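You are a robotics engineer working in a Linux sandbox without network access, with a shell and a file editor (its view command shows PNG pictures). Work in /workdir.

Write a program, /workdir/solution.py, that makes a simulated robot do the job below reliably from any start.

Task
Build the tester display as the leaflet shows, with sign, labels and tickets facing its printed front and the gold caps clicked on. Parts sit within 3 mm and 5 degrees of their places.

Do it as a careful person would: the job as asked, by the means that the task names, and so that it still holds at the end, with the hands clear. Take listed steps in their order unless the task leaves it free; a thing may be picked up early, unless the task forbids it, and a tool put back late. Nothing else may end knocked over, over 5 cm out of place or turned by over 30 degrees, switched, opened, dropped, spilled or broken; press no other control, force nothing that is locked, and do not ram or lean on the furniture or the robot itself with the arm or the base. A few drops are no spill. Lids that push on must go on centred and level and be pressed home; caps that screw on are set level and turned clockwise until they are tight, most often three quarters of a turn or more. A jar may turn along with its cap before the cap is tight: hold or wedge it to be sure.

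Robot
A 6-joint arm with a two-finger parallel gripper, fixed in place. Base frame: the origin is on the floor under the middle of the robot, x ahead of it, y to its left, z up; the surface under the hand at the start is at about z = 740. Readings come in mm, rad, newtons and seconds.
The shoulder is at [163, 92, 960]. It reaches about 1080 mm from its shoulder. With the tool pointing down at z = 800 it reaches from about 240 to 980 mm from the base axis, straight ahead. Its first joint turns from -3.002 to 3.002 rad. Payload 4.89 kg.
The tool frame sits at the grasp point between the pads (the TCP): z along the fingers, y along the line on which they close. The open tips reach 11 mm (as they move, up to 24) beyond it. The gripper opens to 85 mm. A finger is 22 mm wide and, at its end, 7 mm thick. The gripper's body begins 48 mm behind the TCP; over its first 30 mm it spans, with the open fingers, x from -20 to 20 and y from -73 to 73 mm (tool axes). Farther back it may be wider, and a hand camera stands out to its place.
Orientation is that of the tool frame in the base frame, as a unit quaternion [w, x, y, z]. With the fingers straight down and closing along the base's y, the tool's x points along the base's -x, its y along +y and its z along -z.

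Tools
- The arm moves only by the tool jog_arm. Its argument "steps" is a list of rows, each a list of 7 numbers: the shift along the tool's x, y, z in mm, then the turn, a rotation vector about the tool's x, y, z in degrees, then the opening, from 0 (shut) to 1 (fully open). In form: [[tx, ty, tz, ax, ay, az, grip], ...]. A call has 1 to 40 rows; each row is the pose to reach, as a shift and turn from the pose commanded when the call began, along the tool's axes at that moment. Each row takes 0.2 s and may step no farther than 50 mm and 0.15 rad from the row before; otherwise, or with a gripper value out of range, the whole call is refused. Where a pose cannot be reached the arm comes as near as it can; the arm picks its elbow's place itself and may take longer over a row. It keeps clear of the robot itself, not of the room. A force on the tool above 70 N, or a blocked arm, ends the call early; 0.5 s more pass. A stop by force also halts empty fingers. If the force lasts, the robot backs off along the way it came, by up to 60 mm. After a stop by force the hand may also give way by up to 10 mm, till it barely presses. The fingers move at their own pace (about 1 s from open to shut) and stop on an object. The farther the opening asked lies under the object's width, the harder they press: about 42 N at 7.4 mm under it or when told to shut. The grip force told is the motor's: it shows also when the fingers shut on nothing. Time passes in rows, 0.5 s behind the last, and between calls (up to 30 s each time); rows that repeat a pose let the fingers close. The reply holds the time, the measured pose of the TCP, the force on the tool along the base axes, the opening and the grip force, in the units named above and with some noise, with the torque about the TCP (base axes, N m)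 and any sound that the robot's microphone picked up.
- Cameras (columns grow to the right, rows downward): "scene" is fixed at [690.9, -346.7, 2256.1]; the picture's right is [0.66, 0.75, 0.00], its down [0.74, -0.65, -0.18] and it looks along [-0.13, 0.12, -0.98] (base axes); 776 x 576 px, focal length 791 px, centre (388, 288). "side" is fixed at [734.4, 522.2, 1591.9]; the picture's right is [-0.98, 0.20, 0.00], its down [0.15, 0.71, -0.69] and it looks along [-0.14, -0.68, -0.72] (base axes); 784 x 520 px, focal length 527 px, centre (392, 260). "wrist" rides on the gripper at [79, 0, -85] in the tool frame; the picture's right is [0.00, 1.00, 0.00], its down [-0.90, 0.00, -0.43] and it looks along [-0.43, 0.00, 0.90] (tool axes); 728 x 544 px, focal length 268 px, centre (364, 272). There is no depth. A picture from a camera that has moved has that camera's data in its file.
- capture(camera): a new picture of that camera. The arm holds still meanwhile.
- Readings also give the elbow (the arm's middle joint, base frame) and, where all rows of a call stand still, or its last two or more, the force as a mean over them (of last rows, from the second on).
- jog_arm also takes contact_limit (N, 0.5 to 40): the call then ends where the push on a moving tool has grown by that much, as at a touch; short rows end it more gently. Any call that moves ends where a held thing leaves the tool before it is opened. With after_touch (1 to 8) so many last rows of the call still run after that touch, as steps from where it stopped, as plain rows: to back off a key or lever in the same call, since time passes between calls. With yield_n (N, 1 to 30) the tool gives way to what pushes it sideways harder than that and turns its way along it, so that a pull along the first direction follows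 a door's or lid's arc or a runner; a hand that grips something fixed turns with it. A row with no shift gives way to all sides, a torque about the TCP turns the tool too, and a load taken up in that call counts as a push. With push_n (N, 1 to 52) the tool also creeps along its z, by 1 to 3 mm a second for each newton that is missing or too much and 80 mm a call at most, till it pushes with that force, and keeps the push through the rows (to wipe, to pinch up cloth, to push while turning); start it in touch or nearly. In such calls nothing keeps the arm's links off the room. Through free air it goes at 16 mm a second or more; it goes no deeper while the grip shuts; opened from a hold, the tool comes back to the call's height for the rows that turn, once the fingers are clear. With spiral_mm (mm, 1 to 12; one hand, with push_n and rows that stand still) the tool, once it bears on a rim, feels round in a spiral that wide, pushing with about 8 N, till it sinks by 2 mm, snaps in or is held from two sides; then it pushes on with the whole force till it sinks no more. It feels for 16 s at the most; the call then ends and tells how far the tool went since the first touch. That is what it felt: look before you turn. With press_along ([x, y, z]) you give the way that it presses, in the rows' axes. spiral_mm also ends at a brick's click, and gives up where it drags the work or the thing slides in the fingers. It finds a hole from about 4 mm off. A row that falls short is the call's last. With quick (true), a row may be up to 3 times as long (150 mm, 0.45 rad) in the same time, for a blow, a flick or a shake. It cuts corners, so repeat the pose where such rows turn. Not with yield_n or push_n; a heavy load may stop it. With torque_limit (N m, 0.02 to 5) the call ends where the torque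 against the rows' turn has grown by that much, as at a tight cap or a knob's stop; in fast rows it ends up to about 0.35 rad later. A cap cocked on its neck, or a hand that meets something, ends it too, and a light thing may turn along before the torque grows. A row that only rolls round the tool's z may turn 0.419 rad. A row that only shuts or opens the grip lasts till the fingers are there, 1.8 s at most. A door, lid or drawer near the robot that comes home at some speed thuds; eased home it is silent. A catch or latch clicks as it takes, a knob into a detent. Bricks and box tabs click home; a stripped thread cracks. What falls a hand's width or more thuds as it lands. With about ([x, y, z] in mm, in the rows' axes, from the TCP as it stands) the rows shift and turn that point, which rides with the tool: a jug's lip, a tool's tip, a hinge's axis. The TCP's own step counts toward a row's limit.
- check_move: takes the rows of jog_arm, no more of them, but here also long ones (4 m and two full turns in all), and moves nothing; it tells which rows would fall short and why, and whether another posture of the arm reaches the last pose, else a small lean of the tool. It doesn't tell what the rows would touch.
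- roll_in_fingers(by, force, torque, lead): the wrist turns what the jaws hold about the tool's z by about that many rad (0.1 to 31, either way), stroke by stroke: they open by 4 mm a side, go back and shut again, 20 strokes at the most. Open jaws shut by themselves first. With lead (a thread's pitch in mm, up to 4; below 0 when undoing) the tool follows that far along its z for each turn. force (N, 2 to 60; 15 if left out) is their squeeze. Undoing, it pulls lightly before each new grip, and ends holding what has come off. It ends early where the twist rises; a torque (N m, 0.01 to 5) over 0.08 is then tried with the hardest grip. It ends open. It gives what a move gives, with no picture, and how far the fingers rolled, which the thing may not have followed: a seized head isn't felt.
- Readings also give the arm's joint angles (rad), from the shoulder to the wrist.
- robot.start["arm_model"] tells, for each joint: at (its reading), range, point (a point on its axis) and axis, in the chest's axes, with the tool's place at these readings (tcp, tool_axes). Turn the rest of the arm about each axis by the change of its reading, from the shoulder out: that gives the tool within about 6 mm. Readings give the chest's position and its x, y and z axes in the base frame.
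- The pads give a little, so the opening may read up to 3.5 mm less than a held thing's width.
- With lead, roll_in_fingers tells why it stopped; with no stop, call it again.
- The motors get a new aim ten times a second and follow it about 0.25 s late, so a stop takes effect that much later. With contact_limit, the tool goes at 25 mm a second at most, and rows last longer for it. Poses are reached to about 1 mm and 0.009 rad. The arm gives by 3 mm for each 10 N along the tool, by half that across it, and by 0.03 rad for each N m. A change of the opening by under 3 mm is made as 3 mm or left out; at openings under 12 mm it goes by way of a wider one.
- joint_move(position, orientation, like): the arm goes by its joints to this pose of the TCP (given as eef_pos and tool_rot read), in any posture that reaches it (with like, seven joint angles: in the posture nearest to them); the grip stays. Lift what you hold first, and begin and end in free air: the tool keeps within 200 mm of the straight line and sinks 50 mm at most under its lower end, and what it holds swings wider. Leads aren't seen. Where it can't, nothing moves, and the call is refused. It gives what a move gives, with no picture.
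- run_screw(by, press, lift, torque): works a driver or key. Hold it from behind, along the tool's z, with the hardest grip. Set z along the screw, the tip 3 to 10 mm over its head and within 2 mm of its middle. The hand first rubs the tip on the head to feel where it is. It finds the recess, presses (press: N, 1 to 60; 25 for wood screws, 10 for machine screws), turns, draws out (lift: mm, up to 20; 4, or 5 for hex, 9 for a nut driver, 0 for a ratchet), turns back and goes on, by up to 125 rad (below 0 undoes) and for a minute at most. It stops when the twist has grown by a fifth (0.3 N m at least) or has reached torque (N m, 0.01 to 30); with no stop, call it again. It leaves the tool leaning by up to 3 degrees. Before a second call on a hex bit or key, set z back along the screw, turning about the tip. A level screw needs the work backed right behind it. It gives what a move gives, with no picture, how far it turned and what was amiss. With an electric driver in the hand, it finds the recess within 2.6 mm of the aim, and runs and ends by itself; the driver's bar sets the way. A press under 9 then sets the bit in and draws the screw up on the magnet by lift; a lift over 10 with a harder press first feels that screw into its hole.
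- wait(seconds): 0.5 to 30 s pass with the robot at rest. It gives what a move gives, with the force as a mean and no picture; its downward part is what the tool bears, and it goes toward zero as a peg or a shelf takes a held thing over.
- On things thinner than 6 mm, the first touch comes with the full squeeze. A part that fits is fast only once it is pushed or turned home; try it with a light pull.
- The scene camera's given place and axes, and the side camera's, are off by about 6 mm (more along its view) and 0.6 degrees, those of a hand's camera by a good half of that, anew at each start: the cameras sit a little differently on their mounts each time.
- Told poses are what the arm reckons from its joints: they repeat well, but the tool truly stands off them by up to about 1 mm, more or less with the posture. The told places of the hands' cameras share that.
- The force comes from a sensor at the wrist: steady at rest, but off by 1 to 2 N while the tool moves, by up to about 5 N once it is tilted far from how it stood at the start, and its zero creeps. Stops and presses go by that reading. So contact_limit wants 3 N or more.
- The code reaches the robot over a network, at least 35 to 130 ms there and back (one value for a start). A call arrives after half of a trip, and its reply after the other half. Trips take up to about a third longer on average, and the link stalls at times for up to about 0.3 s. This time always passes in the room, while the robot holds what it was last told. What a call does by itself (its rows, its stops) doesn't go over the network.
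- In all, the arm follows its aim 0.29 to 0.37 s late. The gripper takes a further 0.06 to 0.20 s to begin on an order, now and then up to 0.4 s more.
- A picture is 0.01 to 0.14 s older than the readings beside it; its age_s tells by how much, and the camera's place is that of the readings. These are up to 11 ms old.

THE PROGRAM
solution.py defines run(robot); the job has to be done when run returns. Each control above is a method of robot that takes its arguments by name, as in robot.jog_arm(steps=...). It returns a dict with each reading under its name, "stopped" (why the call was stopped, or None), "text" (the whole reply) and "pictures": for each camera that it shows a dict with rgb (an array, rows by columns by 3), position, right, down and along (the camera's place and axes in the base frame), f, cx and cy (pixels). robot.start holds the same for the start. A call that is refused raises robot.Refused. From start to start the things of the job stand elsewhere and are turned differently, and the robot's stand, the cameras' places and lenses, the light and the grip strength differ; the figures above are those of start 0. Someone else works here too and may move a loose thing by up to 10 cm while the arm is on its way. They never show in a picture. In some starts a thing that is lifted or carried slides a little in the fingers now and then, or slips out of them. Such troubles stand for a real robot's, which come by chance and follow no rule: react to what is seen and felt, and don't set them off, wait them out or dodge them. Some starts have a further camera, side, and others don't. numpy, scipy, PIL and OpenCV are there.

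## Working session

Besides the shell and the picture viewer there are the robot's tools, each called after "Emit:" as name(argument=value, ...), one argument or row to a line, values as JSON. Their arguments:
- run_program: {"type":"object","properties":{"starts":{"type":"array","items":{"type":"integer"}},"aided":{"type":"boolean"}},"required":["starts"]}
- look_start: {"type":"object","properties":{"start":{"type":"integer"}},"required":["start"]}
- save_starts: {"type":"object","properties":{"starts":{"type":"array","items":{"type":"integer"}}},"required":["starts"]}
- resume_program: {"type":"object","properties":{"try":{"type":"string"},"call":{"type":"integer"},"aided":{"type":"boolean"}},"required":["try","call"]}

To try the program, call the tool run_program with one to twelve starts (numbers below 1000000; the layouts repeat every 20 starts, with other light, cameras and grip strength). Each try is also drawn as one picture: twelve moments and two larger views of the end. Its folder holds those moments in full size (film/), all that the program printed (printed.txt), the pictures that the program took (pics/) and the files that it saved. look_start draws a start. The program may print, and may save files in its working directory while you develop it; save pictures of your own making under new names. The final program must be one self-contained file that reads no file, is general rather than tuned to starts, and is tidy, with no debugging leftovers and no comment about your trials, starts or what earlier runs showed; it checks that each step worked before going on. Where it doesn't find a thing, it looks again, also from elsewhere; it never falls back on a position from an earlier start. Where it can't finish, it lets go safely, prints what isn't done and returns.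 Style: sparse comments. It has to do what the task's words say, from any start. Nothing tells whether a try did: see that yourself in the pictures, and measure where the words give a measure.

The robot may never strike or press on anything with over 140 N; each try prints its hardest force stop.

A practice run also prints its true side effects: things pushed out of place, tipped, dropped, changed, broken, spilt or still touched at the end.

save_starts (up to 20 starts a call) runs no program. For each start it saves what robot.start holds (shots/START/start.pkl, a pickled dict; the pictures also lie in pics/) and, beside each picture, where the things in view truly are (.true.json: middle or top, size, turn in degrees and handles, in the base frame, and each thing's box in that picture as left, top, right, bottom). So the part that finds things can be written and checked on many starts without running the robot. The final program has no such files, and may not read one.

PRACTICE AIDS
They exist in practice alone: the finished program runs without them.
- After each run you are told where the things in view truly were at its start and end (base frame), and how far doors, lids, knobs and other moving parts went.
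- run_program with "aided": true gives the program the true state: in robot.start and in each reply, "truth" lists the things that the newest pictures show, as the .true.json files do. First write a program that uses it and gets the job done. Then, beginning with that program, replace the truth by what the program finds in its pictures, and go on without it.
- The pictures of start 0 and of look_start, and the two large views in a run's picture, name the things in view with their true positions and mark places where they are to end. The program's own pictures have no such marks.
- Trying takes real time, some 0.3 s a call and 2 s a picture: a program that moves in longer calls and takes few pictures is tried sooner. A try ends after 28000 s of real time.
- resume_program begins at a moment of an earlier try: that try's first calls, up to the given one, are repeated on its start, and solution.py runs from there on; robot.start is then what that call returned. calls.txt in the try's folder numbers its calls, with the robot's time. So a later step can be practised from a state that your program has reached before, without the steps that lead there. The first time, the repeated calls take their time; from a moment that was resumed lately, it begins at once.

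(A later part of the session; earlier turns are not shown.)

```bash
cd /workdir; wc -l dev/p*.py; ls dev; ls runs | tail -30
```

```text
   233 dev/p1.py
   203 dev/p2.py
   445 dev/p3.py
   175 dev/p4.py
   386 dev/p5.py
   665 dev/p6.py
    24 dev/plans.py
  2131 total
__pycache__
ba.py
build.sh
descents.py
dims.py
ed.py
exp.sh
h.py
hold_t.py
inject1.py
labels.py
leaf_t.py
lids.py
log.sh
m2.py
m3.py
m4.py
m5.py
marks_t.py
marks_t2.py
mont.py
old
old2
p1.py
p2.py
p3.py
p4.py
p5.py
p6.py
plans.py
search_t.py
show.py
slides.py
t.py
t1.py
t2.py
t3.py
t4.py
t5.py
t6.py
t7.py
tail.py
x0.pkl
x1.py
x2.py
x3.py
x4.py
015_start3
015_start4
015_start5
015_start7
015_start8
016_start7
017_start10
017_start11
017_start13
017_start14
017_start15
017_start16
017_start17
017_start18
017_start21
017_start22
017_start28
017_start9
018_start0
018_start14
018_start18
018_start21
018_start28
018_start7
019_start1
019_start2
019_start3
019_start4
019_start5
019_start6
```

```bash
cd /workdir; cat dev/p1.py dev/p2.py
```

```text
"""Builds the tester display from the kit on the mat, step by step as its leaflet shows.

Lengths are in mm and angles in degrees. Poses are 4 x 4 matrices. A part's frame sits in
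the middle of its foot, with x to the right, y to the back and z up.
"""
import contextlib
import functools
import itertools
from dataclasses import dataclass

import cv2
import numpy as np
from scipy.ndimage import gaussian_filter1d, label, maximum_filter
from scipy.optimize import least_squares
from scipy.spatial.transform import Rotation

inv = np.linalg.inv
norm = np.linalg.norm
UP = np.array([0.0, 0.0, 1.0])


class Trouble(Exception):
    """A step went wrong; it may be worth another attempt."""


# ---------------------------------------------------------------- geometry

def frame(rotation=np.eye(3), origin=(0, 0, 0)):
    pose = np.eye(4)
    pose[:3, :3], pose[:3, 3] = rotation, origin
    return pose


def shift(x=0.0, y=0.0, z=0.0):
    return frame(origin=(x, y, z))


def turn(x=0.0, y=0.0, z=0.0):
    return frame(Rotation.from_rotvec([x, y, z], degrees=True).as_matrix())


def twist(six):
    return shift(*six[:3]) @ turn(*six[3:])


def untwist(pose):
    return np.r_[pose[:3, 3], Rotation.from_matrix(pose[:3, :3]).as_rotvec(degrees=True)]


def apply(pose, points):
    return np.asarray(points, float) @ pose[:3, :3].T + pose[:3, 3]


def unit(vector):
    return vector / np.maximum(norm(vector, axis=-1, keepdims=True), 1e-9)


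def wrap(angle, period=360.0):
    return (angle + period / 2) % period - period / 2


def heading(pose):
    return np.degrees(np.arctan2(pose[1, 0], pose[0, 0]))


def tilt(pose):
    return np.degrees(np.arccos(np.clip(pose[2, 2], -1, 1)))


def slant(tool):
    """How far a tool pose, or each of many, is from pointing straight down."""
    return np.degrees(np.arccos(np.clip(-tool[..., 2, 2], -1, 1)))


def standing(origin, yaw):
    return shift(*origin) @ turn(z=yaw)


def raised(pose, height):
    return shift(z=height) @ pose


def pointing_down(yaw=0.0, lean=0.0):
    """Tool turn; at yaw 0 the camera is in front, and lean tips the hand to the camera's side."""
    return turn(z=yaw) @ frame([[0, -1, 0], [-1, 0, 0], [0, 0, -1]]) @ turn(y=-lean)


class Solid:
    """A box, or an upright cylinder, between two corners."""

    def __init__(self, low, high, round_=False, pose=np.eye(4)):
        low, high = np.minimum(low, high), np.maximum(low, high)
        self.half, self.round = (high - low) / 2, round_
        self.pose = pose @ shift(*(low + high) / 2)

    def at(self, pose, grow=0.0):
        return Solid(-self.half - grow, self.half + grow, self.round, pose @ self.pose)

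    def local(self, points):
        return (points - self.pose[:3, 3]) @ self.pose[:3, :3]

    def distance(self, points):
        q = np.abs(self.local(points))
        if self.round:
            q = np.stack([np.hypot(q[:, 0], q[:, 1]), q[:, 2]], 1) - self.half[1:]
        else:
            q = q - self.half
        return norm(np.maximum(q, 0), axis=1) + np.minimum(q.max(1), 0)

    def hides(self, eye, points):
        start = self.local(eye)
        way = self.local(points) - start
        way[np.abs(way) < 1e-9] = 1e-9
        a, b = (-self.half - start) / way, (self.half - start) / way
        enter, leave = np.minimum(a, b), np.maximum(a, b)
        if self.round:
            square = (way[:, :2] ** 2).sum(1)
            middle = -way[:, :2] @ start[:2] / square
            chord = middle ** 2 - (start[:2] @ start[:2] - self.half[0] ** 2) / square
            chord = np.sign(chord) * np.sqrt(np.abs(chord))
            enter[:, :2], leave[:, :2] = (middle - chord)[:, None], (middle + chord)[:, None]
        return np.maximum(enter.max(1), 0) < np.minimum(leave.min(1), 1)

    def surface(self, spacing):
        axes = [np.linspace(-h, h, int(np.ceil(2 * h / spacing)) + 1) for h in self.half]
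        grid = np.stack(np.meshgrid(*axes), -1).reshape(-1, 3)
        grid = grid[(np.abs(grid) > self.half - 1e-6).any(1)]
        if self.round:
            grid[:, :2] = unit(grid[:, :2]) * np.abs(grid[:, :2]).max(1, keepdims=True)
        return apply(self.pose, grid)


def block(width, depth, bottom, top, x=0.0, y=0.0):
    return Solid((x - width / 2, y - depth / 2, bottom), (x + width / 2, y + depth / 2, top))


def drum(radius, bottom, top):
    return Solid((-radius, -radius, bottom), (radius, radius, top), True)


# Edge samples are rows of: point, tangent, the normals of the two faces that meet there.

def line(a, b, first, second=None, spacing=None):
    a, b = np.array(a, float), np.array(b, float)
    length = norm(b - a)
    end = min(1.5, length / 4)
    count = max(2, int(length / spacing)) if spacing else int(7 + 1.4 * np.sqrt(length))
    along = np.linspace(end, length - end, count)[:, None]
    rest = np.r_[unit(b - a), first, first if second is None else second]
    return np.hstack([a + along * unit(b - a), np.tile(rest, (len(along), 1))])


def loop(corners, normal=UP, spacing=2.5):
    return np.vstack([line(a, b, normal, spacing=spacing)
                      for a, b in zip(corners, np.roll(corners, -1, 0))])


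def rectangle(width, depth, z, x=0.0, y=0.0, hole=False, spacing=2.5):
    corners = [(x + a * width / 2, y + b * depth / 2, z)
               for a, b in ((-1, -1), (1, -1), (1, 1), (-1, 1))]
    return loop(corners[::-1] if hole else corners, spacing=spacing)


def circle(radius, z, x=0.0, y=0.0, hole=False, face=UP, count=40):
    angle = np.arange(count) * 2 * np.pi / count
    out = np.c_[np.cos(angle), np.sin(angle), 0 * angle]
    flat = np.tile(face, (count, 1))
    return np.hstack([radius * out + (x, y, z), np.cross(UP, out) * (-1 if hole else 1),
                      flat, flat if hole else out])


def prism(corners, across):
    """Edges of a polygon that is drawn out to both sides by the vector across."""
    corners, across = np.array(corners, float), np.array(across, float)
    following = np.roll(corners, -1, 0)
    sense = np.sign(np.cross(corners, following).sum(0) @ across)
    outward = sense * unit(np.cross(following - corners, across))
    edges = []
    for i, (a, b) in enumerate(zip(corners, following)):
        edges += [line(a + s * across, b + s * across, outward[i], s * unit(across)) for s in (-1, 1)]
        edges.append(line(a - across, a + across, outward[i], outward[i - 1]))
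    return np.vstack(edges)


class Shape:
    """A part's solids and edges. With bright, its face is brighter than what borders it."""

    def __init__(self, solids, edges, bright=False, dome=None):
        self.solids, self.edges, self.bright, self.dome = solids, np.vstack(edges), bright, dome
        self.bulk = solids + ([drum(dome[1], dome[0], sum(dome))] if dome else [])
        self.height = max(s.pose[2, 3] + s.half[2] for s in self.bulk)
        self.skin = np.vstack([s.surface(6) for s in self.bulk])
        self.middle = self.height / 2 * UP
        self.radius = norm(self.skin - self.middle, axis=1).max()

    def distance(self, points):
        distances = [solid.distance(points) for solid in self.solids]
        if self.dome:
            distances.append(norm(points - self.dome[0] * UP, axis=1) - self.dome[1])
        return np.min(distances, axis=0)

    def patches(self, count, rng):
        """Points spread evenly over its surface, and their normals."""
        points = rng.uniform(self.skin.min(0) - 1, self.skin.max(0) + 1, (60 * count, 3))
        points = points[np.abs(self.distance(points)) < 0.6][:count]
        slopes = [self.distance(points + 0.1 * way) - self.distance(points) for way in np.eye(3)]
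        return points, unit(np.stack(slopes, 1))

    def outline(self, eye):
        """Points and tangents of the edges that show from eye."""
        sight = unit(eye - self.edges[:, :3])
        facing = np.maximum((sight * self.edges[:, 6:9]).sum(1), (sight * self.edges[:, 9:]).sum(1))
        found = [self.edges[facing > 0.02, :6]]
        off_axis = norm(eye[:2])
        for solid in self.solids:
            if solid.round and off_axis > 1.3 * solid.half[0]:
                for side in (-1, 1):
                    angle = np.arctan2(eye[1], eye[0]) + side * np.arccos(solid.half[0] / off_axis)
                    point = solid.pose[:3, 3] + solid.half[0] * np.r_[np.cos(angle), np.sin(angle), 0]
                    found.append(line(point - solid.half * UP, point + solid.half * UP, UP)[:, :6])
        if self.dome:
            centre, radius = self.dome[0] * UP, self.dome[1]
            sight, sine = unit(eye - centre), radius / norm(eye - centre)
            side = unit(np.cross(sight, (1.0, 0.01, 0.0)))
            rim = circle(radius * np.sqrt(1 - sine ** 2), radius * sine)[:, :6].reshape(-1, 2, 3)
            rim = (rim @ [side, np.cross(sight, side), sight]).reshape(-1, 6)
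            found.append(rim[rim[:, 2] > 0] + np.r_[centre, 0, 0, 0])
        found = np.vstack(found)
        for solid in self.solids:
            found = found[~solid.at(np.eye(4), -0.4).hides(eye, found[:, :3])]
        return found[:, :3], found[:, 3:]


# ---------------------------------------------------------------- the kit and the leaflet

TABLE_Z = 740.0
MAT_SIZE, MAT_THICKNESS = (866.0, 320.0), 9.0
BASE_THICKNESS, LEAFLET_WIDTH, WALL_Y = 26.0, 420.0, 485.0
POST_X, POST_Y, SUPPORT_X, SHELF_Y, POT_Y, TICKET_Y = 107.5, 71.0, 118.0, 21.0, -41.0, -78.0
POT_XS, TESTER_XS = (-96.0, -32.0, 32.0, 96.0), (-81.0, -27.0, 27.0, 81.0)
POST_TOP, GROOVE, SHOULDER, SHELF_TOP = 210.0, 60.0, 66.0, 18.0
LABEL_HALF_ANGLE, LABEL_HEIGHTS = 52.0, np.arange(19.0, 56.0, 1.5)


class Plate(Shape):
    """A white board with slots (x, y, width, depth) and round wells (x, y, radius) in its top."""

    def __init__(self, size, bottom, top, slots, wells):
        self.size, self.slots, self.wells = size, slots, wells
        edges = [rectangle(*size, top, spacing=5)]
        edges += [rectangle(w, d, top, x, y, hole=True) for x, y, w, d in slots]
        edges += [circle(r, top, x, y, hole=True, count=28) for x, y, r in wells]
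        super().__init__([block(*size, bottom, top)], edges, bright=True)

    def drawing(self, cell):
        x, y = grid_of(np.array(self.size) / 2 + 9, cell / 3)
        shade = np.where((np.abs(x) < self.size[0] / 2) & (np.abs(y) < self.size[1] / 2), 1.0, 0.55)
        for cx, cy, width, depth in self.slots:
            shade[(np.abs(x - cx) < width / 2) & (np.abs(y - cy) < depth / 2)] = 0.3
        for cx, cy, radius in self.wells:
            shade[np.hypot(x - cx, y - cy) < radius] = 0.8
        return cv2.resize(shade.astype(np.float32), None, fx=1 / 3, fy=1 / 3,
                          interpolation=cv2.INTER_AREA)


def grid_of(half, cell):
    return np.meshgrid(*[np.arange(-(h // cell), h // cell + 1) * cell for h in half])


def post_shape():
    middle = POST_TOP / 2
    edges = prism([(-10, -9, middle), (10, -9, middle), (10, 9, middle), (-10, 9, middle)],
                  (0, 0, middle))
    edges = edges[(edges[:, 0] < 9.9) | (np.abs(edges[:, 1]) > 3.9) | (edges[:, 2] < middle)]
    mouth = [(10, -3.9, POST_TOP), (4, -3.9, POST_TOP), (4, 3.9, POST_TOP), (10, 3.9, POST_TOP)]
    return Shape([block(20, 18, 0, POST_TOP), drum(3.1, POST_TOP, POST_TOP + 9)],
                 [edges] + [line(a, b, UP) for a, b in zip(mouth, mouth[1:])])


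def stepped(width, shoulder, upper_width, top):
    half = [(width / 2, 0), (width / 2, shoulder), (upper_width / 2, shoulder), (upper_width / 2, top)]
    return half + [(-a, z) for a, z in half[::-1]]


def spots(xs, ys, zs):
    return np.array(list(itertools.product(xs, ys, zs)), float)


@dataclass(eq=False)
class Kind:
    shape: Shape
    core: np.ndarray            # points well inside it, to find it by its colour
    widths: dict                # tool yaw in its frame: width between the pads
    grips: list                 # x and height of the grip's middle, and how far the tips go beyond
    margins: tuple = (14, 12)   # how much wider the fingers open to take it and to leave it
    rack: tuple = None          # width, depth and height of its share of the rack that it comes in
    squeeze: float = 10         # how far under its width the fingers are sent
    spins: tuple = (0,)         # the turns in which it fits its place
    leans: tuple = (0, 10, -10, 15, 20, -20, 25, -25, 30, -30, 35, -35, 40, -40)
    pinches: tuple = ()         # frames and widths at which to take it when it has fallen
    twins: tuple = ((0, 0),)    # flips and turns after which it looks much the same
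    plain: float = 0.65         # the share of its outline that a good view bears out at least

    @property
    def round(self):
        return self.shape.solids[0].round

    def twin(self, flip, spin):
        body = POST_TOP if self is POST else self.shape.height
        return shift(z=body / 2) @ turn(y=flip) @ turn(z=spin) @ shift(z=-body / 2)


def all_round(width):
    return dict.fromkeys(ANY_WAY, width)


ANY_WAY = tuple(range(-180, 180, 10))
FOUR_WAYS = tuple(itertools.product((0, 180), (0, 180)))
BASE = Plate((272.4, 182.3), -BASE_THICKNESS, 0,
             [(s * POST_X, POST_Y, 20.5, 18.3) for s in (-1, 1)]
             + [(s * SUPPORT_X, SHELF_Y, 8.4, 58.3) for s in (-1, 1)]
             + [(x, TICKET_Y, 40.8, 3.5) for x in POT_XS[:3]], [(x, POT_Y, 21.8) for x in POT_XS])
MAT = Shape([block(*MAT_SIZE, -MAT_THICKNESS, 0)], [rectangle(*MAT_SIZE, 0, hole=True, spacing=10)],
            bright=True)
RACK_FLOOR = 4.0

POST_WIDTHS = {0: 20, 180: 20, 90: 18, -90: 18}
POST = Kind(post_shape(), spots([0], [0], range(40, 205, 20)), POST_WIDTHS, [(0, 194, 15)],
            rack=(64, 46, 22), pinches=[(shift(z=z), POST_WIDTHS) for z in (185, 160, 130)],
            twins=tuple(itertools.product((0, 180), (0, 180, 90, -90))))
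SIGN = Kind(Shape([block(206, 3, 0, 58), block(184, 3, 58, 88)],
                  [prism([(a, 0, z) for a, z in stepped(205.6, 58, 183.6, 88)], (0, 1.5, 0)),
                   loop([(-90, -1.5, 2), (90, -1.5, 2), (90, -1.5, 86), (-90, -1.5, 86)],
                        (0, -1, 0), None)]),
            spots([-84, -36, 0, 40, 84], [0], [20, 76]), {90: 3, -90: 3},
            [(x, 70, 15) for x in (0, 15, -15, 25, -25, 35, -35)], (18, 14), rack=(236, 36, 17),
            pinches=[(shift(x, 0, 29) @ turn(x=90), {90: 58, -90: 58}) for x in (96, -96, 99, -99)],
            twins=FOUR_WAYS)
CAP = Kind(Shape([drum(12.4, 0, 12)], [circle(12.4, 0, face=-UP), circle(12.4, 12, face=-UP)],
                 dome=(10.9, 12.5)),
           spots([-6, 0, 6], [-6, 0, 6], [11]), all_round(24.8), [(0, 8, 6), (0, 9, 3.5), (0, 10, 2.5)],
           spins=ANY_WAY, leans=(0, 10, -10, 20, -20, 30, -30),
           pinches=[(shift(z=10), all_round(24.8))])
SUPPORT = Kind(Shape([block(8, 58, 0, SHOULDER), block(8, 28, SHOULDER, 84)],
                     [prism([(0, a, z) for a, z in stepped(57.8, 65.6, 28, 83.6)], (4, 0, 0))]),
               spots([0], [-22, 0, 22], [25, 42, 60]), {0: 8, 180: 8}, [(0, 66, 15)],
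               rack=(64, 82, 15), spins=(0, 180),
               pinches=[(shift(z=55), {0: 8, 180: 8}), (shift(z=76), {90: 28, -90: 28}),
                        (shift(z=45), {90: 58, -90: 58})])
SHELF = Kind(Plate((268.1, 56.2), 0, SHELF_TOP, [(s * SUPPORT_X, 0, 8.9, 28.9) for s in (-1, 1)],
                   [(x, 0, 15.9) for x in TESTER_XS]),
             None, {0: 31, 180: 31}, [(0, 14, 3.5)], (16, 12), spins=(0, 180), leans=(0, 6, 9))
TESTER = Kind(Shape([drum(14.9, 2, 67), drum(10.4, 72, 86.5)],
                    [circle(10.4, 86.5), circle(14.9, 1.5, face=-UP)]),
              np.vstack([spots([-5, 5], [-5, 5], [68, 80]), spots([-8, 8], [0], [8])]),
              all_round(30), [(0, 60, 8)], (12, 8),
              pinches=[(shift(z=z), all_round(width)) for z, width in ((54, 30), (32, 30), (80, 20.8))])
POT = Kind(Shape([drum(20.6, 1, 24), drum(21.2, 24, 34.7), drum(20, 34.7, 36)],
                 [circle(20, 36), circle(21.2, 34.7), circle(20.3, 0.3, face=-UP)]),
           np.vstack([circle(16, 30, count=10)[:, :3], circle(16, 8, count=6)[:, :3]]),
           all_round(42), [(0, 28, 8)], (12, 8), squeeze=3, pinches=[(shift(z=20), all_round(42))],
           twins=((0, 0), (180, 0)), plain=0.5)
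CUP = Kind(Shape([drum(20.9, 0, 45)],
                 [circle(20.9, 45), circle(19.6, 45, hole=True), circle(20.9, 0, face=-UP)]),
           np.vstack([circle(15, 45, count=10)[:, :3], circle(7, 45, count=4)[:, :3]]),
           all_round(41.8), [(0, 34, 10)], (12, 8), spins=ANY_WAY,
           pinches=[(shift(z=24), all_round(41.8))], twins=((0, 0), (180, 0)), plain=0.5)
TICKET = Kind(Shape([block(40, 3, 0, 27.8)],
                    [prism([(-19.9, 0, 0), (19.9, 0, 0), (19.9, 0, 27.7), (-19.9, 0, 27.7)],
                           (0, 1.5, 0))]),
              spots([-16, -8, 0, 8, 16], [0], [24]), {0: 40, 180: 40}, [(0, 20, 6)], (12, 8),
              rack=(84, 36, 11), squeeze=3, pinches=[(shift(z=22), {0: 40, 180: 40})],
              twins=FOUR_WAYS)

# Hue, its tolerance, and the range of saturation.
COLOURS = {"mat": (211, 25, 0.10, 0.42), "wood": (26, 9, 0.40, 0.90), "sign": (156, 20, 0.22, 1),
           "gold": (42, 8, 0.45, 1), "pink": (340, 18, 0.33, 1), "teal": (179, 14, 0.36, 1),
           "orange": (28, 9, 0.62, 1), "purple": (268, 20, 0.30, 1), "green": (118, 26, 0.20, 1),
           "blue": (220, 12, 0.45, 1), "brown": (18, 9, 0.28, 0.85), "steel": (0, 999, -1, 0.16),
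           "white": (0, 999, -1, 0.09)}


@dataclass(eq=False)
class Part:
    """A part, its place on the base, how deep it sinks in there, and the parts that take it."""
    name: str
    kind: Kind
    colour: str
    place: np.ndarray
    depth: float
    hosts: tuple = ()
    pose: np.ndarray = None     # None while it isn't known where it is
    home: np.ndarray = None     # where it stood in its rack
    last_seen: np.ndarray = None
    doubted: bool = False
    done: bool = False
    clicked: bool = False
    flaw: str = None

    @property
    def colours(self):
        return (self.colour, "white") if self.kind is SIGN else (self.colour,)

    @property
    def fallen(self):
        return tilt(self.pose) > 20

    def lose(self, pose=None):
        self.last_seen = apply(self.pose if pose is None else pose, self.kind.shape.middle)
        self.pose = None

    def solids(self):
        return [solid.at(self.pose) for solid in self.kind.shape.bulk]


def leaflet():
    """The parts in the order of the leaflet's steps 2 to 9; step 1 is the base."""
    sides = (("left", -1), ("right", 1))
    post_foot = support_foot = -18.0
    post_top, shelf_foot = post_foot + POST_TOP, support_foot + SHOULDER
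    posts = [Part(f"{side} post", POST, "wood", standing((s * POST_X, POST_Y, post_foot), 90 + 90 * s),
                  -post_foot) for side, s in sides]
    sign = Part("sign", SIGN, "sign", shift(0, POST_Y, post_top - GROOVE), GROOVE, posts)
    caps = [Part(f"{side} cap", CAP, "gold", shift(s * POST_X, POST_Y, post_top), 9, [post])
            for (side, s), post in zip(sides, posts)]
    supports = [Part(f"{side} support", SUPPORT, "wood", shift(s * SUPPORT_X, SHELF_Y, support_foot),
                     -support_foot) for side, s in sides]
    shelf = Part("shelf", SHELF, "white", shift(0, SHELF_Y, shelf_foot), 20, supports)
    testers = [Part(f"{colour} tester", TESTER, colour, shift(x, SHELF_Y, shelf_foot + SHELF_TOP - 12),
                    12, [shelf]) for colour, x in zip(("pink", "teal", "orange", "purple"), TESTER_XS)]
    creams = list(zip(("green", "blue", "brown"), POT_XS))
    pots = [Part(f"{colour} pot", POT, colour, shift(x, POT_Y, -8), 8) for colour, x in creams]
    cup = Part("steel cup", CUP, "steel", shift(POT_XS[3], POT_Y, -8), 8)
    tickets = [Part(f"{colour} ticket", TICKET, colour, shift(x, TICKET_Y, -8), 8) for colour, x in creams]
    return [*posts, sign, *caps, *supports, shelf, *testers, *pots, cup, *tickets]
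```

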